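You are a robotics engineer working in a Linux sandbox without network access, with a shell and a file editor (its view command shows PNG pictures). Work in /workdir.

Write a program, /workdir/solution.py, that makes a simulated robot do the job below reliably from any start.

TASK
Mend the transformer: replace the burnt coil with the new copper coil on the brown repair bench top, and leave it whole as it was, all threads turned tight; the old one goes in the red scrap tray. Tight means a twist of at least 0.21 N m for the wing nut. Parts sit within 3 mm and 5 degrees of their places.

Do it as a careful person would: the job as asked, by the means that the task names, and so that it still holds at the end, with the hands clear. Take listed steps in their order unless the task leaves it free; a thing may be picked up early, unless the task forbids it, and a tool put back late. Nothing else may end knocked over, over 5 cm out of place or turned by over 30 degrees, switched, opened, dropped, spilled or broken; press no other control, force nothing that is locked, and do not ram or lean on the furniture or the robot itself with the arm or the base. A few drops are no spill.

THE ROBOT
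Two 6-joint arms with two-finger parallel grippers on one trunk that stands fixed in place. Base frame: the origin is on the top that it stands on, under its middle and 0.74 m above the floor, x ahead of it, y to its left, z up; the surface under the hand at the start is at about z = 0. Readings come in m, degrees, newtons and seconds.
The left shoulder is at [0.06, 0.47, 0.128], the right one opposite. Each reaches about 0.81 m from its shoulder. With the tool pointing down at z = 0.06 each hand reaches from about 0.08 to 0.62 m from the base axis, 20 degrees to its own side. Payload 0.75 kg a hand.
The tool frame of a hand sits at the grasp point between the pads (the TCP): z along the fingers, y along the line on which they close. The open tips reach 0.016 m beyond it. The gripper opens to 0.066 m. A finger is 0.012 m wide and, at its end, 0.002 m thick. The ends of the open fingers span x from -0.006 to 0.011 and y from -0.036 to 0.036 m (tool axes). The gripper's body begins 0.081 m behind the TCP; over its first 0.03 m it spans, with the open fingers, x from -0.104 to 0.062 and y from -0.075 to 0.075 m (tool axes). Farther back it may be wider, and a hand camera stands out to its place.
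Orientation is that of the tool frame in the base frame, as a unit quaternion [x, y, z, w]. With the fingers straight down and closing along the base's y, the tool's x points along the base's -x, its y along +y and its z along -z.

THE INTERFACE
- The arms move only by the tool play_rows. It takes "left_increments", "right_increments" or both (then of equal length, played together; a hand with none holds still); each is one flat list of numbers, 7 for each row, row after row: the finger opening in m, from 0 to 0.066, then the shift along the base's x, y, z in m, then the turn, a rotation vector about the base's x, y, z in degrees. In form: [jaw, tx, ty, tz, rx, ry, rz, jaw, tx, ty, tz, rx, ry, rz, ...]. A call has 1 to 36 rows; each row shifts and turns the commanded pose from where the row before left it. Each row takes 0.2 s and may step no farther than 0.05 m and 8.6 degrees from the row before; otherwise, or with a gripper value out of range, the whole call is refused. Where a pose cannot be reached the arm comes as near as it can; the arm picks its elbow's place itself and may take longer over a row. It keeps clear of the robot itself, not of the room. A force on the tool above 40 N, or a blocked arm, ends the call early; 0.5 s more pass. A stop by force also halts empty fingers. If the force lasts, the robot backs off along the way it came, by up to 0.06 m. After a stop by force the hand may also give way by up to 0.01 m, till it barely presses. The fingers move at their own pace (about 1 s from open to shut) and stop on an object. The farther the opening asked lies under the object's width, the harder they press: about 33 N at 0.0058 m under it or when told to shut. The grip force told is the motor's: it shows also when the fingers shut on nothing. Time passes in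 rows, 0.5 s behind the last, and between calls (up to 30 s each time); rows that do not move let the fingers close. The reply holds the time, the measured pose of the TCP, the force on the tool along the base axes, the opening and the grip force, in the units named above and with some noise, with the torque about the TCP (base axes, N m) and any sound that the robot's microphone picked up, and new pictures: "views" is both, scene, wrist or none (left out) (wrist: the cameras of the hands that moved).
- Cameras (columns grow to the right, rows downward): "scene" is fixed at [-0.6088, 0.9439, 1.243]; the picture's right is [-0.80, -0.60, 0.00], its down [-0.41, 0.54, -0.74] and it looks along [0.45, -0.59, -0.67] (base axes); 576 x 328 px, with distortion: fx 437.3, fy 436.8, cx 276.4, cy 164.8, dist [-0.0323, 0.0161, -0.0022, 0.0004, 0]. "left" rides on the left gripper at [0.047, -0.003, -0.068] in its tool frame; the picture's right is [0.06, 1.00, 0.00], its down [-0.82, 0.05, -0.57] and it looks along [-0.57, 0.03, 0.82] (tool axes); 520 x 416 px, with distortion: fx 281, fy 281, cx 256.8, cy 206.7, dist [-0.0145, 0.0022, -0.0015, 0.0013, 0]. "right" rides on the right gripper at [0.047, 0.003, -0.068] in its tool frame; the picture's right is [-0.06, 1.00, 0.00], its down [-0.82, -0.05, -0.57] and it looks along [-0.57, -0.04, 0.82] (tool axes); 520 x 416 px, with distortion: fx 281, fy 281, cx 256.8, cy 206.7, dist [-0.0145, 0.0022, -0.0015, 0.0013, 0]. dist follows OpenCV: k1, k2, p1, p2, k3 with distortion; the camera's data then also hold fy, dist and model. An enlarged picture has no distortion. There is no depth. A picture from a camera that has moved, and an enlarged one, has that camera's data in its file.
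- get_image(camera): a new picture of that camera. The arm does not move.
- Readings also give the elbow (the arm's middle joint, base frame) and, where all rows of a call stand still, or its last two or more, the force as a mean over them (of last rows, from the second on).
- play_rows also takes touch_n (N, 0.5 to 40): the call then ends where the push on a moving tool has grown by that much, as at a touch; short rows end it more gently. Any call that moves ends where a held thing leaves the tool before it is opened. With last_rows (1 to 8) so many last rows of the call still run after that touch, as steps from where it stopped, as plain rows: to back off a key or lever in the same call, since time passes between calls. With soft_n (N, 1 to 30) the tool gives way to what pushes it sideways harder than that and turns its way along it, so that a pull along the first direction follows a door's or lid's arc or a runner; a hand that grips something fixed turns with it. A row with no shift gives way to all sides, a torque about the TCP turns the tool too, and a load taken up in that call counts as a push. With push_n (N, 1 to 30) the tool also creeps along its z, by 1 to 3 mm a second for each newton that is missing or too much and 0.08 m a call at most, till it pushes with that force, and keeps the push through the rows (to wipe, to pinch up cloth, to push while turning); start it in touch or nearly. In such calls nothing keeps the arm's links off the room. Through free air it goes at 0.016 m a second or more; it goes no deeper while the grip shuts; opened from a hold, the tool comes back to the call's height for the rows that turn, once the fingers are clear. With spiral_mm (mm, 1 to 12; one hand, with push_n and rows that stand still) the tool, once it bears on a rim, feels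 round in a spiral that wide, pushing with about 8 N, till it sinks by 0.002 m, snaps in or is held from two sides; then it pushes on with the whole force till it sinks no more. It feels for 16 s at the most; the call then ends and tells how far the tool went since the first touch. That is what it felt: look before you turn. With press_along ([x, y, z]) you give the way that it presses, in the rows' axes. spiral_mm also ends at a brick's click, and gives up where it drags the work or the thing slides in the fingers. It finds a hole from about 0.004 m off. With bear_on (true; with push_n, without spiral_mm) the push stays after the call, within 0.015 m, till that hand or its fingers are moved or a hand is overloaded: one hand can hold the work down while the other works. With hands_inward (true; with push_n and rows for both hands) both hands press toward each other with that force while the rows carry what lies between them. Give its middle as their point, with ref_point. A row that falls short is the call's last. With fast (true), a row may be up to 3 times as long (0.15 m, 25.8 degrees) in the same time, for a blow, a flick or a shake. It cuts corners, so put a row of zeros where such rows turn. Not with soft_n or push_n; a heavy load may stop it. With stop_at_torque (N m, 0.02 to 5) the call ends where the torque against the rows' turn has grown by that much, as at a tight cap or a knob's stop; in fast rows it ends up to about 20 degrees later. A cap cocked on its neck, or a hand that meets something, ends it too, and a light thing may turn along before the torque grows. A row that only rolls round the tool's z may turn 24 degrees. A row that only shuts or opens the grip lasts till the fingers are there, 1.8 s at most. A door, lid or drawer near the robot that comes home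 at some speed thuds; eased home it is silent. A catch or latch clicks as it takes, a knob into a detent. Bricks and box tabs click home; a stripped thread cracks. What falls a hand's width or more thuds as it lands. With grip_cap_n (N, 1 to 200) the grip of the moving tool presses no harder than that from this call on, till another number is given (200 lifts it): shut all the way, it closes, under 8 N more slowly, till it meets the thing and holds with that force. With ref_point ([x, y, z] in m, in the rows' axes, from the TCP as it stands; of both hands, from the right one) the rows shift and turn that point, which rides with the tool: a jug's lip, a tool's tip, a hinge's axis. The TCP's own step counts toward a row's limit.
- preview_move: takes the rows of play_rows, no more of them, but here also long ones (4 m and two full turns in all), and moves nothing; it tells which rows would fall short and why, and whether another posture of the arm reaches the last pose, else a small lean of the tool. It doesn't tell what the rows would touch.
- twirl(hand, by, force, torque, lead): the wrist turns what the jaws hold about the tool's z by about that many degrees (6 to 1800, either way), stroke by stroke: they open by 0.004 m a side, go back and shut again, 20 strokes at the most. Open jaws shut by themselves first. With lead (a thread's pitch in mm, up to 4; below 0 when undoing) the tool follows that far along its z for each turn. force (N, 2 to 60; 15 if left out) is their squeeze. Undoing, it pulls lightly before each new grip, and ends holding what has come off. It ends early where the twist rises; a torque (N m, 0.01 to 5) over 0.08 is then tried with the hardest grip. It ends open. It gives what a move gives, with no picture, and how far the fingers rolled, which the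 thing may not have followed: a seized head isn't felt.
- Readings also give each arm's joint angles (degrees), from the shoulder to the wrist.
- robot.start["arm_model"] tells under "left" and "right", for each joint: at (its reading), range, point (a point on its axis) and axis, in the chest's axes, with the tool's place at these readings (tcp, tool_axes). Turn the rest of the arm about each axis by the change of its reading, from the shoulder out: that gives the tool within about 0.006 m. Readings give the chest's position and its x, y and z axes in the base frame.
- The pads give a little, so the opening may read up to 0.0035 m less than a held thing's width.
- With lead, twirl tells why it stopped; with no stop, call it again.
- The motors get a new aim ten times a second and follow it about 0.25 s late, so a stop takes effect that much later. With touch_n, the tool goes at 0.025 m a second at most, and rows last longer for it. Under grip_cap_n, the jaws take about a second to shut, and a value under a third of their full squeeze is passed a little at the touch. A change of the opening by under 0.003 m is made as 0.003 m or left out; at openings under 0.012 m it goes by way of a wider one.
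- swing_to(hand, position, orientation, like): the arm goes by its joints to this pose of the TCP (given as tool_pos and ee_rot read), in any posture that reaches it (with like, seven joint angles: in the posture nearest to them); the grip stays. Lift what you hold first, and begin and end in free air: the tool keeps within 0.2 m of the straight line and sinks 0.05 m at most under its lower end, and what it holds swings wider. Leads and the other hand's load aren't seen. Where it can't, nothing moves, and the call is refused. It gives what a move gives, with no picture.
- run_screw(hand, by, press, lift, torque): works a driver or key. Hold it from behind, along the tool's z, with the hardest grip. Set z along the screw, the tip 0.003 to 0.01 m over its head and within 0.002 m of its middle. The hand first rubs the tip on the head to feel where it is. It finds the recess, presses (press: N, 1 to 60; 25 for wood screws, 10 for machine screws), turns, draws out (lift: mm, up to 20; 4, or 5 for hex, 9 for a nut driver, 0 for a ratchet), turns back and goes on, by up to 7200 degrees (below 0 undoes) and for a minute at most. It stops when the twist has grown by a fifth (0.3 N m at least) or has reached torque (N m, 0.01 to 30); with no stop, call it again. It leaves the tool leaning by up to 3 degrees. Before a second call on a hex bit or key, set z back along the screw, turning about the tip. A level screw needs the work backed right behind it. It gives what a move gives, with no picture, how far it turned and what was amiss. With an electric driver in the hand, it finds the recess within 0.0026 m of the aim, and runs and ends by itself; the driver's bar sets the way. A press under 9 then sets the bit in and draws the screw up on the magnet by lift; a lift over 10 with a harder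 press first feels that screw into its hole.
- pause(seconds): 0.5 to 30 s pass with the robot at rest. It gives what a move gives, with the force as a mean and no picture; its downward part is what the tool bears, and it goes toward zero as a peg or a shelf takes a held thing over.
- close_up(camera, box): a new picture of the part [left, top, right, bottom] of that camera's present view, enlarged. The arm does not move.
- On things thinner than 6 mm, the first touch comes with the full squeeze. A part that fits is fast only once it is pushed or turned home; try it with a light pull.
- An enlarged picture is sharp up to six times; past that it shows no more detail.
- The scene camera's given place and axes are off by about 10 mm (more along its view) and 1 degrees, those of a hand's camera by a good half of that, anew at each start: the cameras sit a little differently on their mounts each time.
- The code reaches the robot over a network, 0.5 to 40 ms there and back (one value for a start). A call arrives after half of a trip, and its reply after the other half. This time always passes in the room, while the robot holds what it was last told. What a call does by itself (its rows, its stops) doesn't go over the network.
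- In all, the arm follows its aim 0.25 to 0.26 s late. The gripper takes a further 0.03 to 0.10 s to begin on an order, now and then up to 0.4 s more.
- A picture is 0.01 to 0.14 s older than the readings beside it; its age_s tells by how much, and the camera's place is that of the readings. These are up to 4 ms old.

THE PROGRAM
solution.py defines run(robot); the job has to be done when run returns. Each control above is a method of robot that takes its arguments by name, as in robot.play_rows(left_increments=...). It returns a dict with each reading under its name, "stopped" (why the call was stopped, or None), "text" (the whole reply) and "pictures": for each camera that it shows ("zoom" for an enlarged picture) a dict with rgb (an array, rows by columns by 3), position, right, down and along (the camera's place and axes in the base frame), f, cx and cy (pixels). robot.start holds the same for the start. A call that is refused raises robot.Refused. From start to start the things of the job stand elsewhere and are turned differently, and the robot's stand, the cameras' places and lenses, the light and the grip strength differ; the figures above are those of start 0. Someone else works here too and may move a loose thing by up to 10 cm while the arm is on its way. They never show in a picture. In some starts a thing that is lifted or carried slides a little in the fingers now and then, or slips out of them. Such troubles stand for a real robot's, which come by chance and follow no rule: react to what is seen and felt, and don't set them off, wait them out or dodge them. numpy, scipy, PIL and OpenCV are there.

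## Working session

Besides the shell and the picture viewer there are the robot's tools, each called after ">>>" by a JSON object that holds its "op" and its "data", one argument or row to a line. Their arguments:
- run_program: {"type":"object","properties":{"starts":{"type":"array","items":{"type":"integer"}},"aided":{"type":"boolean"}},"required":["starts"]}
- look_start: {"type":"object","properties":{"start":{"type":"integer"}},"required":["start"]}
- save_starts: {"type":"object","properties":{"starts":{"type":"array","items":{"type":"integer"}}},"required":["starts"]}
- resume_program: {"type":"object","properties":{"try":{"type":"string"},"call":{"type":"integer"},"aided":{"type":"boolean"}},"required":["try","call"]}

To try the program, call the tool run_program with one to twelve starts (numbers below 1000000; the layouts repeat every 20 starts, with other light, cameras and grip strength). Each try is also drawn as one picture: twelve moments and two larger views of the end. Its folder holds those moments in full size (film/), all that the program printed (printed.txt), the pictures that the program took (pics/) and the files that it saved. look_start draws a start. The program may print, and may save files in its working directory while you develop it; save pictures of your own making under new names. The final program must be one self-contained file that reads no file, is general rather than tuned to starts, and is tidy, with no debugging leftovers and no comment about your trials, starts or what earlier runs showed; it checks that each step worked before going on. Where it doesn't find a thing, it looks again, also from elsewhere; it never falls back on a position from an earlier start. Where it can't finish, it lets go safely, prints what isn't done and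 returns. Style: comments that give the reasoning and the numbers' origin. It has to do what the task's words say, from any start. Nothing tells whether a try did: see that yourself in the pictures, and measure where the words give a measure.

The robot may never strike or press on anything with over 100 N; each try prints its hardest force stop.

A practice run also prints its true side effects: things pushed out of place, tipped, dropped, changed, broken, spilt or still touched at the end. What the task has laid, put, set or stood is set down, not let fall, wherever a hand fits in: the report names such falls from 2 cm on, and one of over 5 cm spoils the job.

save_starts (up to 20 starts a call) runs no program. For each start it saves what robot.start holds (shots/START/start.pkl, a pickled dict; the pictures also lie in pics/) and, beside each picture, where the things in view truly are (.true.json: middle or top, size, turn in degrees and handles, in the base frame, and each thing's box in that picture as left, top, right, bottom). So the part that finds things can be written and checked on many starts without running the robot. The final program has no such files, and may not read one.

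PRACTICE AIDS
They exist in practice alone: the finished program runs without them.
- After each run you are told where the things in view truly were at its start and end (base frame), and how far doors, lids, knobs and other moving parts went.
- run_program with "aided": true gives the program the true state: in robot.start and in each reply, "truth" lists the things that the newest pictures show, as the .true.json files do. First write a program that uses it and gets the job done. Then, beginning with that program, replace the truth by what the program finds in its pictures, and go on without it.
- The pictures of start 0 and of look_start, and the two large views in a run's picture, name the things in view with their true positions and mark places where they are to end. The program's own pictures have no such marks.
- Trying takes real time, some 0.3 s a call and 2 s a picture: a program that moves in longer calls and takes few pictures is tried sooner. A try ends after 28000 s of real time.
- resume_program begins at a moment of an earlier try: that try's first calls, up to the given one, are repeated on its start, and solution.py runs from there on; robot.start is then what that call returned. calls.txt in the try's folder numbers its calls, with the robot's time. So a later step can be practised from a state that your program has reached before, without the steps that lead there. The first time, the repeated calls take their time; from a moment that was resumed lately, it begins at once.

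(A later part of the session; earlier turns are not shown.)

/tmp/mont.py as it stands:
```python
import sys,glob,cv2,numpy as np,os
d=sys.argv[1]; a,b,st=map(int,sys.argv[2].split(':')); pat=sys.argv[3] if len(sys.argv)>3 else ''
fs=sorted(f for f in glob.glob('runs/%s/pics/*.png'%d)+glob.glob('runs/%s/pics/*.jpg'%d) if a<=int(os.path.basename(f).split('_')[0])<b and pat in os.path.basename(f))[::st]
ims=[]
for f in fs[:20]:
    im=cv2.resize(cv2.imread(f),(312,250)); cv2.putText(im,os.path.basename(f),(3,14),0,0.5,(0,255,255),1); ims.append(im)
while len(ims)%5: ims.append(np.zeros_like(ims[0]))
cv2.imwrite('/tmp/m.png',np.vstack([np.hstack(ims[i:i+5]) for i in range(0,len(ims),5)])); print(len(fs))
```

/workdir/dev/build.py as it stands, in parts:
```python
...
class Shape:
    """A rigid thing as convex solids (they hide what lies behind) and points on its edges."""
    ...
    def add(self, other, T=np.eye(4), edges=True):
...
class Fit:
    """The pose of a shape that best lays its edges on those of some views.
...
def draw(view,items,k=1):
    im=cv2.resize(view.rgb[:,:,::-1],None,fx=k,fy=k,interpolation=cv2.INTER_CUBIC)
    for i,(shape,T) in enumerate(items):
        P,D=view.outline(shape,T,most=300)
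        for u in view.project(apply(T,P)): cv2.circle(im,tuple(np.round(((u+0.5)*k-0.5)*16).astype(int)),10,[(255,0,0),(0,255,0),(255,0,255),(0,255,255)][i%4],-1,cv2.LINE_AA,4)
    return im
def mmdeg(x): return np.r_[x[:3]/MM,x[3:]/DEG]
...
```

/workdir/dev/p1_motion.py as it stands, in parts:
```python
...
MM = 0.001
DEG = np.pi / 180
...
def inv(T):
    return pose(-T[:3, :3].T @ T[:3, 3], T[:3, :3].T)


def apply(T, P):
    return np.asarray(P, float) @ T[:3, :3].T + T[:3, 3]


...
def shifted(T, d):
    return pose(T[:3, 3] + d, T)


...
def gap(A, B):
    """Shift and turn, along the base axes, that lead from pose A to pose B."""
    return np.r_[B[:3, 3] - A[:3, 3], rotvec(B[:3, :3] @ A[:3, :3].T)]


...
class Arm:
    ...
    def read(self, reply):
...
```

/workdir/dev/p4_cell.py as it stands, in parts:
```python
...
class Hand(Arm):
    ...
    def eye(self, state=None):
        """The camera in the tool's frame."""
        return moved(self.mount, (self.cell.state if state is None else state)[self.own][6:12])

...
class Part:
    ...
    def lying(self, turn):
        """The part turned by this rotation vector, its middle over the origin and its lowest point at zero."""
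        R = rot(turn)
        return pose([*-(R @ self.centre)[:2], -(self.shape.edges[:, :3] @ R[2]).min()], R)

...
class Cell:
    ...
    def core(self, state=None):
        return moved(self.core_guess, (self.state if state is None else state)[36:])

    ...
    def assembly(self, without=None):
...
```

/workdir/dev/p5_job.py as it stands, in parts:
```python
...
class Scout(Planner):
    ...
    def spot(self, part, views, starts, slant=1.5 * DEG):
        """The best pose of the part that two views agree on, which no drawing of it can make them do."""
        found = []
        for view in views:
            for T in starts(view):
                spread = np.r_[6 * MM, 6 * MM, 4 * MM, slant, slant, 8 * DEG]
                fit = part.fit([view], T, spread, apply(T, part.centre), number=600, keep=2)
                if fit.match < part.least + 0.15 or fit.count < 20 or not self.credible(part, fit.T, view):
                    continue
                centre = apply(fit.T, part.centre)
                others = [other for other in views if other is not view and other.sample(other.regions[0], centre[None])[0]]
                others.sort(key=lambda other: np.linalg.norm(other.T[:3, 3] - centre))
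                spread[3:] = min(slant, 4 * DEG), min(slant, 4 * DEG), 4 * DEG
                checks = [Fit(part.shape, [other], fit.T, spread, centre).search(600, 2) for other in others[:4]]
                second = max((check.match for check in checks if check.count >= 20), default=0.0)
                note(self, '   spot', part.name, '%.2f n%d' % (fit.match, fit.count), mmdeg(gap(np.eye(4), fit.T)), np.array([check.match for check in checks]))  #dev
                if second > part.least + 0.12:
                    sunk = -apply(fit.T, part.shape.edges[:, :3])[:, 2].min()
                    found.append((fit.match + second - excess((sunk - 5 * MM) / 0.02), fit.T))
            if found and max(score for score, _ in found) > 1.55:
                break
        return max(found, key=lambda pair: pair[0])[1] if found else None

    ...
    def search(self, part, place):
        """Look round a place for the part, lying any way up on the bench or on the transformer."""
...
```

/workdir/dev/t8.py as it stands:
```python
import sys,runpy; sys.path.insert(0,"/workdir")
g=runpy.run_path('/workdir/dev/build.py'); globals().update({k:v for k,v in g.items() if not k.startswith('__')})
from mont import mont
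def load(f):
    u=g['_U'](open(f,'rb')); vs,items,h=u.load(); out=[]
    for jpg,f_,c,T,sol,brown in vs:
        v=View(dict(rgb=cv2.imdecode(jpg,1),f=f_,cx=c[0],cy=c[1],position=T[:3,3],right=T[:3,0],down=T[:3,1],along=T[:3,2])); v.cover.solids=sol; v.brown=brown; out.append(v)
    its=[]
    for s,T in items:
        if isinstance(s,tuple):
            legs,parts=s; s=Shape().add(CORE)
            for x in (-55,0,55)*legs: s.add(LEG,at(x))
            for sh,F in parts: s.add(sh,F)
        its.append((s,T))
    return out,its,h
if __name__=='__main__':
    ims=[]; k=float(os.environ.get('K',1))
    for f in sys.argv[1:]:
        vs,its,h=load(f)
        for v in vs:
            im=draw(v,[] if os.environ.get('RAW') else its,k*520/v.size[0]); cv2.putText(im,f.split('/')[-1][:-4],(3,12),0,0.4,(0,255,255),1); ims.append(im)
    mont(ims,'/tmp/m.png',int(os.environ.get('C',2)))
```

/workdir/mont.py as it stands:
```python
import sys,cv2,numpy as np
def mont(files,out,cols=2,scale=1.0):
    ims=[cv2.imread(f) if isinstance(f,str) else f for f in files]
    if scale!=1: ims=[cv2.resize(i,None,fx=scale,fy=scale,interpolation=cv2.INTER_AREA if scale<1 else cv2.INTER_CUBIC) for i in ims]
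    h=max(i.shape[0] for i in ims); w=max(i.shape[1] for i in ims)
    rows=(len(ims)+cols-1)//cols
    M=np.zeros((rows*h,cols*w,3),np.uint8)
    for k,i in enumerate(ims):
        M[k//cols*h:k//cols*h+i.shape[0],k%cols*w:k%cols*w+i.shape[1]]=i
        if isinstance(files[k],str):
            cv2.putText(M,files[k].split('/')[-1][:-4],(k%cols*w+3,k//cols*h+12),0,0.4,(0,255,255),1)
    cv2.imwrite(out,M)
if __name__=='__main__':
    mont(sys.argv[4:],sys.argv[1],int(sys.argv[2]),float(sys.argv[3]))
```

```bash
cd /workdir; for s in 0 3 10; do echo == $s; grep "MISHAP\|LOCATED\|STOPPED\|ASTRAY\|DROP\|plan\|PLAN\|FAILED\|entered\|checkpoint" runs/046_start$s/notes.txt | cut -c1-165 | sed 's/  */ /g' | awk '/checkpoint 03/{f=1} f' | grep -v "MISHAP Missing" | head -64; done
```

```text
== 0
[312 474] == checkpoint 03 call 312
[315 480] plan clamp channel #0 1.8 right twist 10 tilt 0 lean 0 across 180 others [3.5, 1.8, -1.0, -1.0]
[341 510] DROP clamp channel core frame [ 136.24 -257.42 9.6 -0.04 0.47 29.91]
[352 527] LOCATED clamp channel False [-104.29 -172.37 -3.71 -0.46 1.13 -61.18] was [-105.9 -170.55 9.27 0.18 0.32 -61.34]
[352 527] == checkpoint 04 call 352
[353 527] plan laminated bar #0 3.0 right twist 11 tilt 0 lean 0 across 180 others [4.5, 3.0, -1.0, -1.0]
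[365 548] DROP laminated bar core frame [ -2.74 0.03 106.55 0.13 0.31 -0.08]
[376 566] LOCATED laminated bar True [156.05 -40.28 78.76 -0.25 0.57 -91. ] was [155.86 -35.26 115.73 1.25 0.64 -91.1 ]
[377 566] plan laminated bar #0 3.1 right twist 12 tilt 1 lean 0 across 180 others [4.9, 3.1, -1.0, -1.0]
[410 631] == checkpoint 05 call 410
[413 640] plan burnt coil #0 0.6 left twist -11 tilt 5 lean 5 across -0 others [0.6, 67.4, -1.0, -1.0]
[430 660] DROP burnt coil core frame [ 3.03 1.05 115.23 0.26 -0.45 0.32]
[534 907] LOCATED burnt coil False [ -44.47 -26.46 -2.59 -1.22 -0.1 -179.07] was [156.14 -43.11 117.07 -0.27 -0.98 -90.36]
[597 929] NO PLAN [65.71 65.87 65.89 65.98 66.24 66.62 67.15 67.79]
 c.persist(*step[1:]); c.step+=1; checkpoint(c,'%02d'%k)
 hand, grip, makeshift = self.plan_grip(part, goal)
 File "solution.py", line 1295, in plan_grip
== 3
[302 459] == checkpoint 03 call 302
[305 465] plan clamp channel #0 1.8 right twist 13 tilt 0 lean 0 across 180 others [3.4, 1.8, -1.0, -1.0]
[330 492] DROP clamp channel core frame [ 110.85 -339.02 30.72 -0.14 0.08 11.43]
[341 510] LOCATED clamp channel False [-184.21 -153.92 -2.01 -0.21 1.41 -77.34] was [-182.91 -152.11 28.75 0.01 0.01 -77.92]
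[341 510] == checkpoint 04 call 341
[342 510] plan laminated bar #0 2.4 right twist 13 tilt 0 lean 0 across 180 others [4.2, 2.4, -1.0, -1.0]
[354 534] DROP laminated bar core frame [ -2.87 0.96 105.84 0.23 -0.01 0.02]
[365 552] LOCATED laminated bar True [155.7 -37.42 79.4 -0.99 0.16 -89.68] was [155.98 -33.32 115.86 1.49 0.53 -89.41]
[366 552] plan laminated bar #0 2.6 right twist 13 tilt 1 lean 0 across 180 others [4.3, 2.6, -1.0, -1.0]
[399 617] == checkpoint 05 call 399
[402 623] plan burnt coil #0 0.4 left twist -10 tilt 5 lean 5 across -0 others [0.4, 64.3, -1.0, -1.0]
[416 643] DROP burnt coil core frame [ 1.81 -0.17 94.52 -0.14 -0.43 -0.1 ]
[429 667] LOCATED burnt coil True [154.35 -37.36 25.2 0.1 -0.41 -89.79] was [154.87 -38.53 94.73 -0.33 -0.38 -89.6 ]
[432 696] plan burnt coil #0 0.4 left twist -10 tilt 5 lean 5 across -0 others [0.4, 64.4, -1.0, -1.0]
[467 738] == checkpoint 06 call 467
[470 742] plan new coil #0 0.0 right twist -42 tilt 0 lean 0 across -0 others [24.8, 0.0, 24.7, 15.5]
[487 761] DROP new coil core frame [ -1.52 0.82 85.8 -0.39 0.26 -179.95]
[498 779] LOCATED new coil True [155.58 -37.75 26.6 -0.35 0.07 90.31] was [155.79 -35.55 85.19 -0.05 -0.4 90.47]
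[498 779] == checkpoint 07 call 498
[499 779] plan laminated bar #0 1.9 right twist -24 tilt 1 lean 0 across 180 others [124.1, 1.9, 82.2, 17.4]
[524 831] DROP laminated bar core frame [ -0.72 -0.8 117.85 -0. 0.14 -0.11]
[535 848] LOCATED laminated bar True [154.14 -37.59 79.54 0.05 -0.03 -89.66] was [153.42 -36.13 117.09 0.3 -0.18 -89.52]
[535 848] == checkpoint 08 call 535
[536 848] plan clamp channel #0 1.0 right twist -25 tilt 1 lean 0 across 180 others [73.3, 1.0, 36.9, 16.5]
[558 904] DROP clamp channel core frame [ -0.46 -29.63 123.36 -0.33 -0.01 -0.02]
[569 921] LOCATED clamp channel False [ 77.44 -36.52 -9.71 0.23 -0.3 -85.6 ] was [125.26 -36.77 122.85 -0.16 0.17 -89.54]
[569 921] NO PLAN [1036.63 1134.93 1145.89 1175.48 1286.39 1297.58 1340.43 1364.6 ]
 c.persist(*step[1:]); c.step+=1; checkpoint(c,'%02d'%k)
 hand, grip, makeshift = self.plan_grip(part, goal)
 File "solution.py", line 1295, in plan_grip
== 10
[310 467] == checkpoint 03 call 310
[313 473] plan clamp channel #0 1.5 right twist 12 tilt 0 lean 0 across 180 others [4.1, 1.5, -1.0, -1.0]
[337 500] DROP clamp channel core frame [ 102.95 -249.32 11.25 -0.31 0.32 50.51]
[349 520] LOCATED clamp channel False [ -90.74 -141.53 -2.48 2.68 1.18 -39.99] was [ -93.1 -141.97 9.57 0.31 0.17 -40.1 ]
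[349 520] == checkpoint 04 call 349
[350 520] plan laminated bar #0 3.0 right twist 12 tilt 0 lean 0 across 180 others [4.8, 3.0, -1.0, -1.0]
[377 561] DROP laminated bar core frame [ 450.55 168.69 9.84 0.16 0.24 -119.6 ]
[388 579] LOCATED laminated bar False [ 319.61 -494.26 -2.74 -1.6 6.42 148.65] was [ 321.89 -492.87 8.38 -0.47 -0.25 149.87]
[388 579] == checkpoint 05 call 388
[392 596] plan burnt coil #0 0.7 left twist -11 tilt 5 lean 5 across -0 others [0.7, 65.0, -1.0, -1.0]
[406 613] DROP burnt coil core frame [ 0.46 -0.43 32.71 -0.14 -0.05 0.11]
[419 638] LOCATED burnt coil True [156.37 -41.53 25.2 -0.03 0.18 -90.68] was [155.76 -41.59 32.56 -0.14 0.13 -90.55]
[422 672] plan burnt coil #0 0.7 left twist -11 tilt 5 lean 5 across -0 others [0.7, 65.1, -1.0, -1.0]
[453 708] == checkpoint 06 call 453
[456 712] plan new coil #0 1.2 right twist 7 tilt 10 lean 10 across -0 others [7.7, 1.2, 21.6, 16.2]
[471 730] DROP new coil core frame [ -2.09 1.17 91.82 -0.5 0.21 -179.84]
[482 748] LOCATED new coil False [157.57 -35.12 24.36 4.22 -5.98 88.45] was [157.02 -38.53 91.49 0.43 -0.37 89.38]
[483 748] plan new coil #0 0.0 right twist 11 tilt 7 lean 0 across -0 others [1.6, 0.0, 17.2, 16.0]
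[504 807] LOCATED new coil False [157.88 -35.42 24.68 3.89 -5.52 88.31] was [157.27 -37.36 60.64 0.65 -0.89 88.28]
[505 807] plan new coil #0 0.0 right twist 11 tilt 6 lean 0 across -0 others [1.5, 0.0, 17.1, 16.0]
[534 868] entered [0. 0.] 11.991633888155523 8.003854814580228 0.0 [-1.5 0.2 -5.9]
[541 876] == checkpoint 07 call 541
[542 876] plan laminated bar #0 1.7 right twist -26 tilt 5 lean 0 across 180 others [527.6, 1.7, 386.8, 18.1]
[566 918] DROP laminated bar core frame [ -1.1 -20.11 125.07 0.08 0.36 0.04]
[577 934] LOCATED laminated bar False [137.76 -26.74 93.42 -0.2 0.04 -90.86] was [137.48 -36.9 128.88 0.9 0.62 -90.69]
[578 934] plan laminated bar #0 1.7 right twist 9 tilt 0 lean 0 across 180 others [4.7, 1.7, 19.9, 18.0]
[628 1021] entered [0. 0.] 10.296722177242867 5.965383488594122 0.1056962651062231 [-0.7 -2.2 -7.6]
[635 1028] == checkpoint 08 call 635
[636 1028] plan clamp channel #0 1.2 right twist 25 tilt 3 lean 0 across 180 others [51.3, 1.2, 42.2, 16.8]
[659 1060] DROP clamp channel core frame [ 2.37 -10.53 122.72 -0.06 -1.21 -0.28]
[670 1078] LOCATED clamp channel False [159.69 -61.9 84.9 -0.39 3.46 -91.36] was [145.79 -42.58 121.9 -0.87 -0.76 -91.15]
[671 1078] plan clamp channel #0 2.6 right twist 12 tilt 3 lean 0 across 180 others [13.2, 2.6, 20.9, 18.2]
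[696 1143] LOCATED clamp channel False [150.05 -21.39 85.08 6.63 -6.58 -90.65] was [159. -68.11 89.57 -0.11 0.79 -90.72]
[697 1143] plan clamp channel #0 18.2 right twist 10 tilt 8 lean 0 across 180 others [20.7, 18.2, 36.6, 34.0]
[714 1198] LOCATED clamp channel False [154.71 -60.1 80.31 -2.01 5.66 -91.51] was [155.91 -13.28 79.89 4.15 -4.61 -90.71]
[715 1198] plan clamp channel #0 14.2 right twist 12 tilt 5 lean 0 across 180 others [14.8, 14.2, 28.5, 23.0]
[738 1260] LOCATED clamp channel False [149.97 -21.44 87.35 7.28 -7.66 -90.66] was [155.5 -67.98 88.69 -1.05 1.73 -90.82]
[739 1260] plan clamp channel #0 20.1 right twist 10 tilt 9 lean 0 across 180 others [22.5, 20.1, 36.5, 34.0]
[759 1317] MISHAP Crooked install ['']
[777 1341] LOCATED clamp channel False [ -30.16 -269.5 -5.95 -0.42 -0.79 -74.34] was [ -26.93 -179.15 88.38 0.58 0.5 -72.72]
[778 1341] plan clamp channel #0 13.8 right twist -8 tilt 1 lean 0 across 180 others [154.9, 13.8, 78.2, 21.1]
[802 1376] LOCATED clamp channel False [ -29.12 -275.73 6.65 1.13 -1.08 -74.4 ] was [ -31.22 -271.21 -5.6 0.1 0.4 -74.12]
[803 1376] plan clamp channel #0 24.7 right twist -9 tilt 1 lean 0 across 180 others [167.5, 24.7, 85.0, 28.7]
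[828 1414] LOCATED clamp channel False [ -32.62 -267.46 2.73 -10.11 -2.98 -73.73] was [ -31.24 -270.8 -5.78 0.14 0.39 -74.14]
[829 1414] plan clamp channel #0 3.7 right twist -8 tilt 10 lean 0 across 180 others [107.5, 3.7, 60.2, 18.1]
[861 1462] LOCATED clamp channel False [ -28.91 -277.92 7.31 1.24 1.49 -74.4 ] was [ -33.05 -263.55 -2.68 -3.03 -4.93 -75.15]
[862 1462] plan clamp channel #0 22.9 right MAKESHIFT twist -9 tilt 28 lean 30 across 180 others [176.9, 44.2, 86.1, 22.9]
[879 1491] LOCATED clamp channel False [ -32.23 -270.12 -4.9 -1.79 0.83 -74.15] was [ -30.67 -275.24 1.66 -0.98 0.22 -74.17]
[880 1491] plan clamp channel #0 21.0 right MAKESHIFT twist -8 tilt 30 lean 30 across 180 others [154.1, 45.1, 77.8, 21.0]
[897 1520] LOCATED clamp channel False [ -32.35 -267.85 -4.8 -2.22 -2.88 -73.99] was [ -32.2 -272.35 -3.87 -0.6 0.63 -74.26]
[898 1520] plan clamp channel #0 21.0 right MAKESHIFT twist -8 tilt 33 lean 30 across 180 others [145.0, 45.5, 70.5, 21.0]
 c.persist(*step[1:]); c.step+=1; checkpoint(c,'%02d'%k)
```

```bash
cd /workdir; grep -A60 "DROP burnt" runs/046_start0/notes.txt | grep -v " fly " | cut -c1-170 | sed 's/  */ /g' | head -24; echo; grep -A200 "DROP clamp channel core frame \[ *2.37" runs/046_start10/notes.txt | grep -v " fly " | cut -c1-190 | sed 's/  */ /g' | head -60; cd runs/046_start0; A=$(ls v04[34]*search* | head -1); cd ..; B=$(ls 046_start3/v05[56]*search* | tail -1); C=$(ls 046_start10/v0670*search*); C=3 K=0.85 python3 ../dev/t8.py 046_start0/$A $B $C
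```

```text
[430 660] DROP burnt coil core frame [ 3.03 1.05 115.23 0.26 -0.45 0.32]
[432 662] GRIP 0.0595 0.0
[432 662] MISHAP Missing scrap ['burnt coil']
[443 683] spot burnt coil 0.60 n253 [ 146.26 -36.98 92.54 -172.94 0.84 -8.79] [0.47 0.44]
[443 683] strangers []
[474 760] strangers [[0.184, 0.148, 0.003], [0.16, 0.326, 0.003], [-0.058, 0.41, 0.003]]
[534 907] spot burnt coil 0.64 n148 [-44.47 -26.46 -2.59 -0.07 0.78 0.92] [0.45 0.51 0.44 0.62]
[534 907] spot burnt coil 0.61 n140 [-18.06 -17.3 2.33 -1.69 -1.46 16.39] [0.47 0.37 0.56 0.53]
[534 907] LOCATED burnt coil False [ -44.47 -26.46 -2.59 -1.22 -0.1 -179.07] was [156.14 -43.11 117.07 -0.27 -0.98 -90.36]
[597 929] NO PLAN [65.71 65.87 65.89 65.98 66.24 66.62 67.15 67.79]
[597 929] Traceback (most recent call last):
 File "solution.py", line 2120, in run
 c.persist(*step[1:]); c.step+=1; checkpoint(c,'%02d'%k)
 ~~~~~~~~~^^^^^^^^^^^
 File "solution.py", line 1990, in persist
 return step(*arguments)
 File "solution.py", line 1937, in scrap
 hand = self.fetch(coil, shifted(self.tray.T, UP * 0.03))
 File "solution.py", line 1682, in fetch
 hand, grip, makeshift = self.plan_grip(part, goal)
 ~~~~~~~~~~~~~~^^^^^^^^^^^^
 File "solution.py", line 1295, in plan_grip
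 raise Failed('no hand can get at the %s' % part.name)
<run_path>.Failed: no hand can get at the burnt coil

[659 1060] DROP clamp channel core frame [ 2.37 -10.53 122.72 -0.06 -1.21 -0.28]
[661 1063] GRIP 0.0428 0.1
[661 1063] MISHAP Missing install ['clamp channel']
[670 1078] spot clamp channel 0.81 n360 [156.78 -29.43 94.43 1.13 -2.28 -91.05] [0.73 0.65]
[670 1078] spot clamp channel 0.79 n279 [268.1 -34.82 -0.02 -13.45 -24.4 84.65] [0.75]
[670 1078] spot clamp channel 0.80 n246 [147.27 -27.37 92.03 2.71 -0.04 89.31] [0.64 0.6 ]
[670 1078] spot clamp channel 0.75 n355 [147.33 -30.71 91.79 2.4 -0.55 89.31] [0.73 0.65]
[670 1078] spot clamp channel 0.73 n378 [184.62 -38.14 94.5 -5.62 -13.95 89.04] [0.63 0.69]
[670 1078] spot clamp channel 0.80 n373 [159.7 -61.95 84.93 -0.35 3.45 -91.37] [0.87 0.73]
[670 1078] spot clamp channel 0.80 n374 [159.69 -61.9 84.9 3.44 0.39 88.59] [0.87 0.64]
[670 1078] spot clamp channel 0.80 n373 [159.67 -62. 84.87 3.57 0.35 88.56] [0.85 0.64]
[670 1078] spot clamp channel 0.74 n362 [164.74 -73.18 102.82 0.65 0.62 89.11] [0.85 0.58]
[670 1078] spot clamp channel 0.74 n360 [164.72 -73.17 102.75 0.75 0.67 89.11] [0.86 0.57]
[670 1078] LOCATED clamp channel False [159.69 -61.9 84.9 -0.39 3.46 -91.36] was [145.79 -42.58 121.9 -0.87 -0.76 -91.15]
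[671 1078] plan clamp channel #0 2.6 right twist 12 tilt 3 lean 0 across 180 others [13.2, 2.6, 20.9, 18.2]
[675 1112] see clamp channel 0.76 n503 (1) [-0.45 -4.77 6.51 -2. -0.95 0.72]
[679 1116] see clamp channel 0.77 n515 (1) [-0.24 -1.44 -1.85 0.47 -0.92 -0.03]
[684 1124] gripped clamp channel None 0.0293 8.2 [-1.57 0.6 6.89 0.4 0.48 0.19]
[687 1128] MISHAP Missing install ['clamp channel']
[696 1143] spot clamp channel 0.77 n258 [155.19 -33.05 94.43 -0.98 0.03 -90.9 ] [0.66 0.73]
[696 1143] spot clamp channel 0.77 n258 [155.15 -33.61 94.69 0.19 0.96 89.11] [0.66 0.74]
[696 1143] spot clamp channel 0.80 n383 [150.05 -21.39 85.08 -6.55 -6.6 89. ] [0.71 0.75]
[696 1143] spot clamp channel 0.74 n235 [154.32 -25.14 83.48 15.41 14.74 88.27] [0.51 0.67]
[696 1143] spot clamp channel 0.60 n349 [161.31 -22.86 78.04 -8.19 -16.11 87.09] [0.72 0.74]
[696 1143] LOCATED clamp channel False [150.05 -21.39 85.08 6.63 -6.58 -90.65] was [159. -68.11 89.57 -0.11 0.79 -90.72]
[697 1143] plan clamp channel #0 18.2 right twist 10 tilt 8 lean 0 across 180 others [20.7, 18.2, 36.6, 34.0]
[701 1178] see clamp channel 0.67 n511 (1) [-0.73 -1.98 0.76 0.07 3.33 -0.01]
[705 1182] see clamp channel 0.00 n491 (2) [-0.57 -5.01 -3.66 0.2 2.73 0.07]
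[705 1182] MISHAP Missing install ['clamp channel']
[714 1198] spot clamp channel 0.75 n237 [156.31 -17.88 94.01 4.87 -5.92 -90.79] [0.61 0.65]
[714 1198] spot clamp channel 0.65 n237 [155.53 94.39 -20.58 1.74 -1.14 89.1 ] [0.32 0.43]
[714 1198] spot clamp channel 0.72 n233 [149.9 -12.68 88.06 -4.94 -4.75 89.04] [0.65 0.64]
[714 1198] spot clamp channel 0.73 n266 [154.16 -59.62 79.57 -3.35 7.44 -91.42] [0.65 0.66]
[714 1198] spot clamp channel 0.82 n328 [116.64 -42.33 -10.68 11.08 8.75 88.55] [0.74 0.63]
[714 1198] spot clamp channel 0.65 n273 [156.37 -3.24 84.06 7.34 3.58 88.29] [0.65 0.71]
[714 1198] spot clamp channel 0.72 n266 [154.71 -60.1 80.31 5.62 2. 88.34] [0.82 0.66]
[714 1198] spot clamp channel 0.64 n509 [156.26 -7.46 81.85 -8.25 -8.48 88.93] [0.75 0.64]
[714 1198] LOCATED clamp channel False [154.71 -60.1 80.31 -2.01 5.66 -91.51] was [155.91 -13.28 79.89 4.15 -4.61 -90.71]
[715 1198] plan clamp channel #0 14.2 right twist 12 tilt 5 lean 0 across 180 others [14.8, 14.2, 28.5, 23.0]
[719 1233] see clamp channel 0.75 n499 (1) [ 1.17 -7.4 8.5 -1.66 -1.8 0.91]
[722 1235] see clamp channel 0.76 n525 (1) [-0.38 -0.48 -0.12 -0.22 -1.3 -0.12]
[726 1242] gripped clamp channel None 0.0293 10.7 [ 0.9 1.7 6.66 1.3 -0.69 0.35]
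[729 1246] MISHAP Missing install ['clamp channel']
[738 1260] spot clamp channel 0.82 n380 [149.86 -24.63 88. 7.39 -7.15 -90.66] [0.68 0.65]
[738 1260] spot clamp channel 0.68 n193 [186.15 110.79 -31.7 -1.64 -6.65 89.28] [0.43 0.45]
[738 1260] spot clamp channel 0.81 n384 [149.97 -21.44 87.35 -7.63 -7.25 88.89] [0.7 0.7]
[738 1260] spot clamp channel 0.75 n323 [138.84 -37.26 79.67 5.62 -14.32 89.28] [0.69 0.64]
[738 1260] spot clamp channel 0.72 n205 [139.78 -24.6 81.1 3.31 -3.51 88.98] [0.69 0.71]
[738 1260] spot clamp channel 0.70 n240 [154.82 -22.6 84.68 -12.86 15.73 -90.29] [0.48 0.66]
[738 1260] spot clamp channel 0.82 n165 [119.55 27.77 -6.01 11.34 8.18 88.5 ] [0.52]
[738 1260] spot clamp channel 0.70 n240 [158.22 -21.39 86.72 1.41 -1.06 88.64] [0.65 0.73]
[738 1260] spot clamp channel 0.65 n367 [158.35 -22.42 98.4 13.66 -3.53 87.73] [0.68 0.75]
[738 1260] spot clamp channel 0.61 n714 [145.14 -12.43 95.6 124.94 123.16 6.22] [0.47 0.51]
[738 1260] LOCATED clamp channel False [149.97 -21.44 87.35 7.28 -7.66 -90.66] was [155.5 -67.98 88.69 -1.05 1.73 -90.82]
[739 1260] plan clamp channel #0 20.1 right twist 10 tilt 9 lean 0 across 180 others [22.5, 20.1, 36.5, 34.0]
[743 1295] see clamp channel 0.65 n717 (1) [ 6.39 10.2 -7.43 -0.15 2.19 0.09]
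[747 1298] see clamp channel 0.52 n687 (2) [-0.18 -0.25 0.15 -0. 1.03 -0. ]
[752 1312] gripped clamp channel None 0.036 30.1 [-0.72 0.11 0.84 -0.22 -0.39 0.26]
[753 1314] lifted None [-1.75 0.49 28.82 -0.22 0.2 -0.24] F [-0.2 -0.1 -4.8]
[755 1314] load 0.51 n560 [-0.27 7.97 4.8 -3.57 3.23 0.06] in hand [-8.27 0.53 -4.49 -3.19 -3.39 -0.42]
```

View /tmp/m.png

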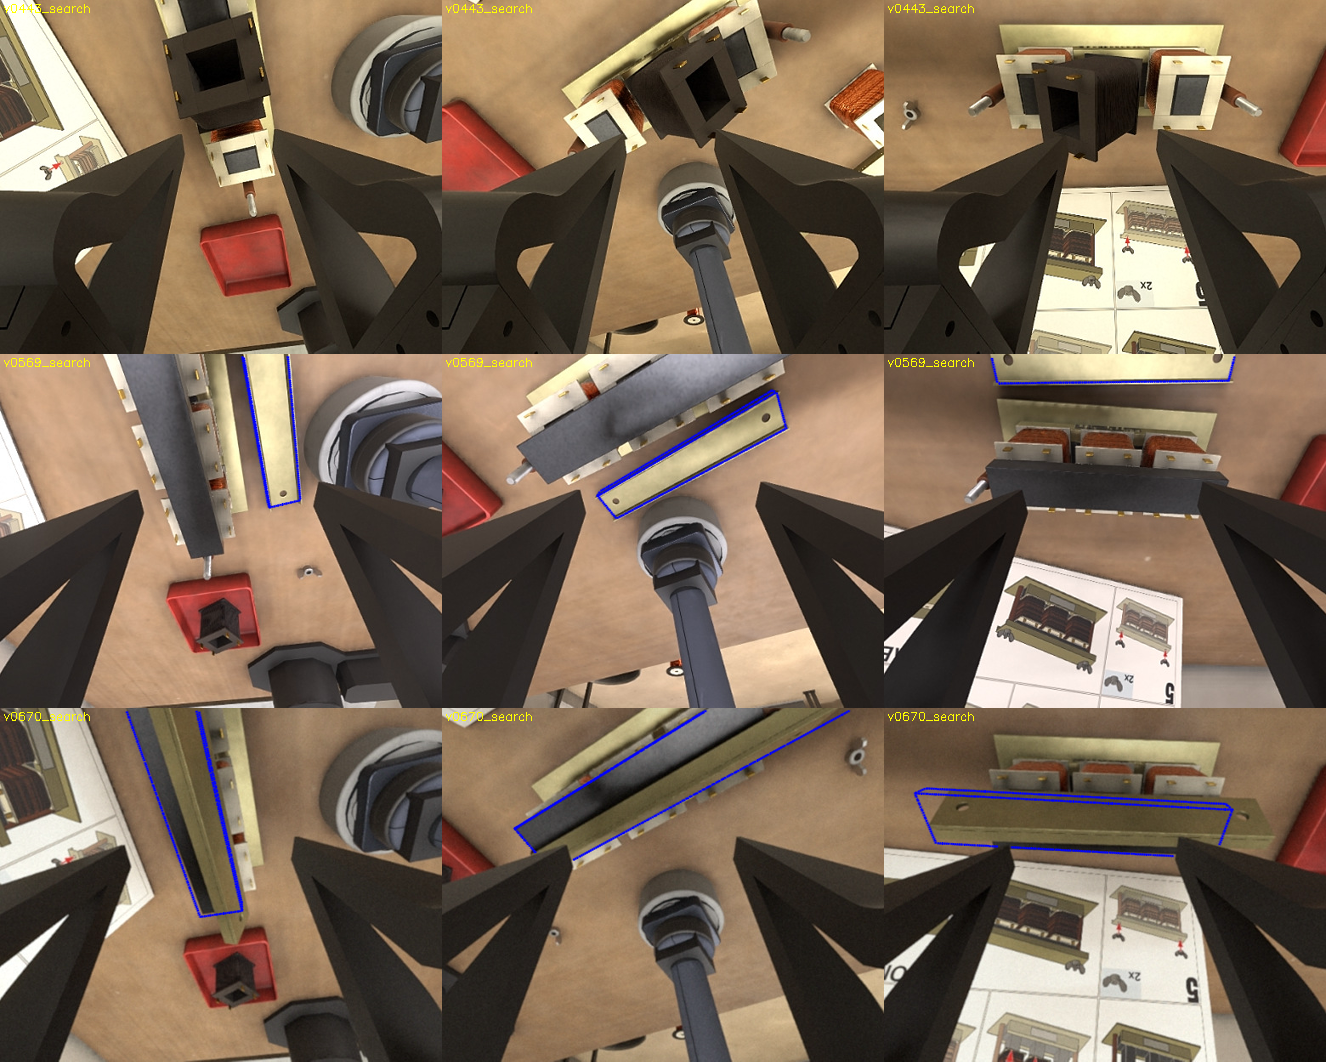

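```bash
cd /workdir; for r in 036 042; do for d in runs/${r}_*; do grep "entered\|checkpoint 0[6-9]\|checkpoint 1[01]" $d/notes.txt | awk '/entered/{n++} /checkpoint/{printf "%d ",n; n=0} END{printf "| "}'; done; echo; done
cat > dev/c7.py <<'EOF'
import sys,glob,re,time; sys.path.insert(0,'/workdir/dev')
from t8 import *
_U=g['_U']
class R: base=0; log=[0]
def cases():
    for d in sorted(glob.glob('/workdir/runs/046_*')):
        L=open(d+'/notes.txt').read().splitlines(); ck=None; name=None
        ev=[]
        for l in L:
            m=re.match(r'\[(\d+) \d+\] (.*)',l)
            if not m: continue
            n=int(m[1])
            if 'checkpoint' in l: ck=m[2].split()[2]
            if 'MISHAP Missing' in l: ev.append((n,ck,re.search(r"\['(.*)'\]",l)[1]))
        S=sorted(glob.glob(d+'/v*_search.pkl'))
        for n,ck,name in ev:
            f=next((s for s in S if int(s.split('/v')[-1][:4])>n),None)
            if f: yield d,f,ck,name
def setup(d,f,ck,name):
    u=_U(gzip.open(d+'/ck_%s.pkl'%ck,'rb')); u.robot=R; c=u.load()
    part=next(p for p in c.parts if p.name==name); part.T=part.fitted=None
    views,its,_=load(f)
    return c,part,views,its
if __name__=='__main__':
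    g['note']=lambda *a:None
    ims=[]
    for d,f,ck,name in cases():
        c,part,views,its=setup(d,f,ck,name)
        place=np.mean([v.T[:3,3] for v in views],0)
        if np.linalg.norm((place-c.core()[:3,3])[:2])>0.12: continue
        t=time.time(); res=[]
        cover=[v.cover for v in views]
        for v in views: v.cover=Shape().add(v.cover).add(c.assembly(),c.core(),edges=False)
        guesses=[part.seat]
        for roll,pitch in ([(0,0),(30,0),(-30,0),(60,0),(-60,0),(90,0),(-90,0)] if part.long else [(0,0),(25,0),(-25,0),(0,25),(0,-25)]):
            for y in ((-18,0,18) if part.long else (0,)):
                guesses.append(shifted(part.lying(np.radians([roll,pitch,0])),[0,y*MM,(0.088 if part.long else 0.07)]))
        for G in guesses:
            G=c.core()@G
            fit=Fit(part.shape,views,G,np.r_[10*MM,10*MM,8*MM,12*DEG,12*DEG,6*DEG] if not part.long else np.r_[8*MM,8*MM,7*MM,3*DEG,14*DEG,4*DEG],apply(G,part.centre)).search()
            res.append((fit.match,fit.count,fit.T))
        res.sort(key=lambda r:-r[0])
        print(f[14:],name,'%.0fs'%(time.time()-t))
        for m,n,T in res[:3]: print('    %.2f n%d'%(m,n),mmdeg(gap(np.eye(4),inv(c.core())@T)))
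        im=draw(views[2],[(part.shape,res[0][2])],0.55); cv2.putText(im,f[18:-11],(3,12),0,0.4,(0,255,255),1); ims.append(im)
    mont(ims,'/tmp/m.png',5)
EOF
cd dev; timeout 570 python3 c7.py 2>&1 | cut -c1-100
```

```text
0 1 1 1 1 1 | 0 1 1 1 1 1 | 0 1 1 1 1 1 | 0 1 1 1 1 1 | 0 1 1 1 1 1 | 0 2 1 7 1 1 | 0 1 1 1 1 1 | 
0 1 1 3 1 1 | 0 1 1 1 1 2 | 0 1 1 1 1 1 | 0 1 1 1 1 1 | 0 1 1 1 1 1 | 0 1 1 1 1 1 | 
046_start0/v0376_search.pkl laminated bar 9s
    0.84 n894 [ 0.2   1.43 79.51  0.4  -0.14  0.3 ]
    0.84 n894 [ 0.22  1.46 79.49  0.48 -0.1   0.31]
    0.84 n892 [ 0.22  1.44 79.49  0.41 -0.09  0.31]
046_start0/v0443_search.pkl burnt coil 3s
    0.75 n1488 [-0.16 -0.42 71.42 -0.24 35.24  0.26]
    0.75 n1488 [-0.16 -0.43 71.44 -0.25 35.25  0.23]
    0.40 n1392 [ 37.96   4.    76.87  -1.49 -55.63   1.08]
046_start10/v0419_search.pkl burnt coil 3s
    0.75 n969 [ 0.06 -0.79 25.69 -1.13  0.39  0.05]
    0.37 n1519 [-11.81   1.16  66.56  -3.12  25.49  -0.42]
    0.35 n1452 [-0.59  1.12 65.9  -3.26  1.45 -0.25]
046_start10/v0482_search.pkl new coil 3s
    0.81 n1015 [ 0.31  0.68 26.15  0.88 -0.13 -0.84]
    0.42 n1394 [-0.61  0.49 70.53  6.32  6.26 -1.08]
    0.39 n1501 [-0.11 -0.21 69.98 -3.75  0.05 -1.07]
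046_start10/v0504_search.pkl new coil 3s
    0.78 n906 [-0.14 -0.97 26.03 -1.42  0.04 -0.68]
    0.42 n1510 [-1.16 -0.27 67.05 -4.17  5.96 -1.25]
    0.41 n1492 [-1.38 -0.03 71.42 -3.93 14.81 -0.72]
046_start10/v0577_search.pkl laminated bar 8s
    0.80 n978 [ -3.06 -19.7   83.43 -16.53  -0.01   0.08]
    0.80 n978 [ -3.06 -19.71  83.43 -16.57  -0.01   0.08]
    0.80 n978 [ -3.06 -19.72  83.44 -16.58  -0.01   0.08]
046_start10/v0670_search.pkl clamp channel 7s
    0.66 n1257 [ 1.91  0.59 98.98 68.18  0.01  0.11]
    0.66 n1257 [ 1.92  0.59 98.98 68.17  0.02  0.11]
    0.66 n1257 [ 1.92  0.59 98.97 68.16  0.03  0.11]
046_start10/v0696_search.pkl clamp channel 7s
    0.74 n1232 [ 1.17 -1.28 98.76 61.96  0.37 -0.02]
    0.74 n1232 [ 1.17 -1.28 98.76 61.95  0.37 -0.02]
    0.74 n1232 [ 1.16 -1.28 98.78 61.97  0.38 -0.02]
046_start10/v0714_search.pkl clamp channel 7s
    0.68 n1272 [ 0.7  -1.21 98.81 62.   -0.08  0.08]
    0.68 n1272 [ 0.7  -1.21 98.81 62.01 -0.08  0.08]
    0.68 n1272 [ 0.69 -1.21 98.8  62.   -0.08  0.08]
046_start10/v0738_search.pkl clamp channel 7s
    0.74 n1231 [-0.64 -1.28 98.86 62.56  0.26  0.06]
    0.74 n1231 [-0.65 -1.28 98.86 62.55  0.25  0.06]
    0.74 n1231 [-0.65 -1.28 98.85 62.54  0.25  0.06]
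046_start12/v0332_search.pkl clamp channel 7s
    0.72 n1213 [-0.68  0.13 87.43  0.08 -0.05  0.06]
    0.72 n1213 [-0.66  0.1  87.45 -0.09 -0.    0.07]
    0.72 n1212 [-0.64  0.11 87.44 -0.04  0.01  0.06]
046_start12/v0562_search.pkl laminated bar 8s
    0.80 n1037 [ 1.13 -4.96 79.45  1.53  0.13  0.25]
    0.80 n1037 [ 1.13 -4.98 79.46  1.43  0.13  0.26]
    0.80 n1037 [ 1.14 -4.97 79.44  1.5   0.13  0.26]
046_start16/v0435_search.pkl burnt coil 2s
    0.77 n901 [-0.47 -0.97 25.72 -0.11 -0.09 -0.02]
    0.75 n823 [-0.96 -1.21 25.5  -0.38  0.36 -0.01]
    0.40 n1318 [ 8.15  1.95 57.93 -3.9  -3.79  0.24]
046_start16/v0587_search.pkl laminated bar 8s
    0.82 n882 [ 0.43  0.35 79.47  0.8  -0.06 -0.23]
    0.82 n883 [ 0.43  0.36 79.48  0.84 -0.06 -0.23]
    0.82 n877 [ 0.42  0.35 79.47  0.81 -0.06 -0.23]
046_start16/v0622_search.pkl clamp channel 7s
    0.67 n1092 [-0.27  0.55 88.05  0.76  0.34 -0.03]
    0.66 n1091 [-0.26  0.49 88.05  0.21  0.36 -0.02]
    0.66 n1189 [-0.24  0.4  88.08 -0.46  0.4   0.02]
046_start3/v0365_search.pkl laminated bar 8s
    0.83 n940 [ 0.89  1.42 79.95  0.15 -0.2  -0.2 ]
    0.83 n940 [ 0.89  1.41 79.96  0.12 -0.2  -0.2 ]
    0.83 n941 [ 0.88  1.39 79.96  0.06 -0.21 -0.21]
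046_start3/v0429_search.pkl burnt coil 2s
    0.81 n973 [ 0.59 -1.37 25.56 -0.86 -0.23 -0.17]
    0.38 n1310 [ 0.18 -5.98 74.02 -8.18  7.42 -0.32]
    0.38 n1318 [ 7.83  2.51 50.83  6.4  -4.1  -0.72]
046_start3/v0498_search.pkl new coil 2s
    0.84 n947 [ 0.56 -1.23 25.97 -1.87 -0.18  0.1 ]
    0.84 n953 [ 0.61  1.16 26.01  0.8  -0.24 -0.07]
    0.38 n1312 [ 8.81  0.46 50.67 -2.58 -5.39  0.1 ]
046_start3/v0535_search.pkl laminated bar 8s
    0.86 n911 [-0.03 -0.69 79.1  -0.08 -0.03  0.1 ]
    0.86 n932 [-0.01 -0.71 79.11 -0.1   0.    0.11]
    0.86 n927 [-0.02 -0.68 79.11 -0.04 -0.03  0.1 ]
046_start3/v0569_search.pkl clamp channel 7s
    0.51 n340 [-1.98 17.27 64.63 63.99  1.97 -0.18]
    0.48 n346 [ 2.66 14.11 67.76 55.09  1.55  0.08]
    0.47 n1083 [ 0.71 -2.35 87.4  30.73 -0.28 -0.05]
046_start7/v0355_search.pkl clamp channel 6s
    0.66 n1175 [-0.07  0.89 87.66  0.6   0.15  0.02]
    0.66 n1177 [-0.06  0.89 87.66  0.62  0.17  0.02]
    0.66 n1177 [-0.06  0.88 87.66  0.54  0.16  0.03]
046_start7/v0451_search.pkl burnt coil 2s
    0.77 n982 [ 0.48 -0.29 25.23  0.33  0.02 -0.18]
    0.44 n1285 [-2.39  1.59 51.31  0.75  6.61 -0.4 ]
    0.34 n1464 [ 0.04 -0.87 72.92 -5.09  5.26  0.67]
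046_start7/v0584_search.pkl laminated bar 7s
    0.76 n963 [ 0.87  1.17 79.57  2.33 -0.23  0.01]
    0.76 n962 [ 0.88  1.21 79.57  2.49 -0.22  0.01]
    0.76 n962 [ 0.88  1.19 79.57  2.39 -0.23  0.01]
046_start7/v0666_search.pkl clamp channel 6s
    0.59 n1201 [ 0.01 -0.2  88.05  0.5   0.39  0.13]
    0.59 n1203 [ 0.   -0.18 88.05  0.56  0.39  0.13]
    0.59 n1201 [-0.   -0.19 88.03  0.45  0.4   0.13]
```

```bash
cd /workdir; awk -F'[][ ]' '$2>=755 && $2<=830' runs/046_start10/notes.txt | grep -v " fly \|spot" | cut -c1-175 | sed 's/  */ /g' | head -40; cd runs/046_start10; C=4 K=0.62 python3 ../../dev/t8.py $(ls v07[78]*_se*.pkl | head -3)
```

```text
[755 1314] load 0.51 n560 [-0.27 7.97 4.8 -3.57 3.23 0.06] in hand [-8.27 0.53 -4.49 -3.19 -3.39 -0.42]
[759 1317] load 0.35 n492 [ 3.95 -3.81 -8.52 3.57 0.21 -5.01] in hand [-8.27 0.53 -4.49 -3.19 -3.39 -0.42]
[759 1317] MISHAP Crooked install ['']
[760 1317] parking clamp channel #0 [ -27.71 -183.11 0. 0. 0. -72.49]
[765 1321] load 0.33 n441 [-0.08 -4.88 -9.26 -0.25 0.58 4.22] in hand [-8.27 0.53 -4.49 -3.19 -3.39 -0.42]
[765 1321] free? 0 26 65
[767 1325] ENDED stopped in row 11 (right hand): the held thing left the tool; the commanded pose is now the measured one
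[768 1326] GRIP 0.026 0.3
[768 1326] MISHAP Missing install ['clamp channel']
[777 1341] LOCATED clamp channel False [ -30.16 -269.5 -5.95 -0.42 -0.79 -74.34] was [ -26.93 -179.15 88.38 0.58 0.5 -72.72]
[778 1341] plan clamp channel #0 13.8 right twist -8 tilt 1 lean 0 across 180 others [154.9, 13.8, 78.2, 21.1]
[782 1349] see clamp channel 0.81 n506 (1) [-1.76 0.76 -1.71 1.17 0.76 0.24]
[785 1351] see clamp channel 0.79 n526 (1) [ 0.71 -2.47 2.05 -0.12 -0.16 -0.02]
[789 1357] ENDED stopped in row 3 (right hand): the force on the tool passed its limit at 40 N (the readings are from after the stop); the commanded pose is now the measured o
[790 1358] gripped clamp channel stopped in row 3 (right hand): the force on the tool passed its limit at 40 N (the readings are from after the stop); the commanded pose is no
[793 1361] MISHAP Missing install ['clamp channel']
[802 1376] LOCATED clamp channel False [ -29.12 -275.73 6.65 1.13 -1.08 -74.4 ] was [ -31.22 -271.21 -5.6 0.1 0.4 -74.12]
[803 1376] plan clamp channel #0 24.7 right twist -9 tilt 1 lean 0 across 180 others [167.5, 24.7, 85.0, 28.7]
[807 1386] see clamp channel 0.86 n477 (1) [-2.37 2.36 -9.71 -0.01 1.64 0.22]
[814 1393] see clamp channel 0.79 n524 (1) [ 0.26 2.57 -2.71 0.1 0.01 0.04]
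[815 1395] ENDED stopped in row 4 (right hand): the force on the tool passed its limit at 45 N (the readings are from after the stop); the commanded pose is now the measured o
[816 1396] gripped clamp channel stopped in row 4 (right hand): the force on the tool passed its limit at 45 N (the readings are from after the stop); the commanded pose is no
[819 1399] MISHAP Missing install ['clamp channel']
[828 1414] LOCATED clamp channel False [ -32.62 -267.46 2.73 -10.11 -2.98 -73.73] was [ -31.24 -270.8 -5.78 0.14 0.39 -74.14]
[829 1414] plan clamp channel #0 3.7 right twist -8 tilt 10 lean 0 across 180 others [107.5, 3.7, 60.2, 18.1]
```

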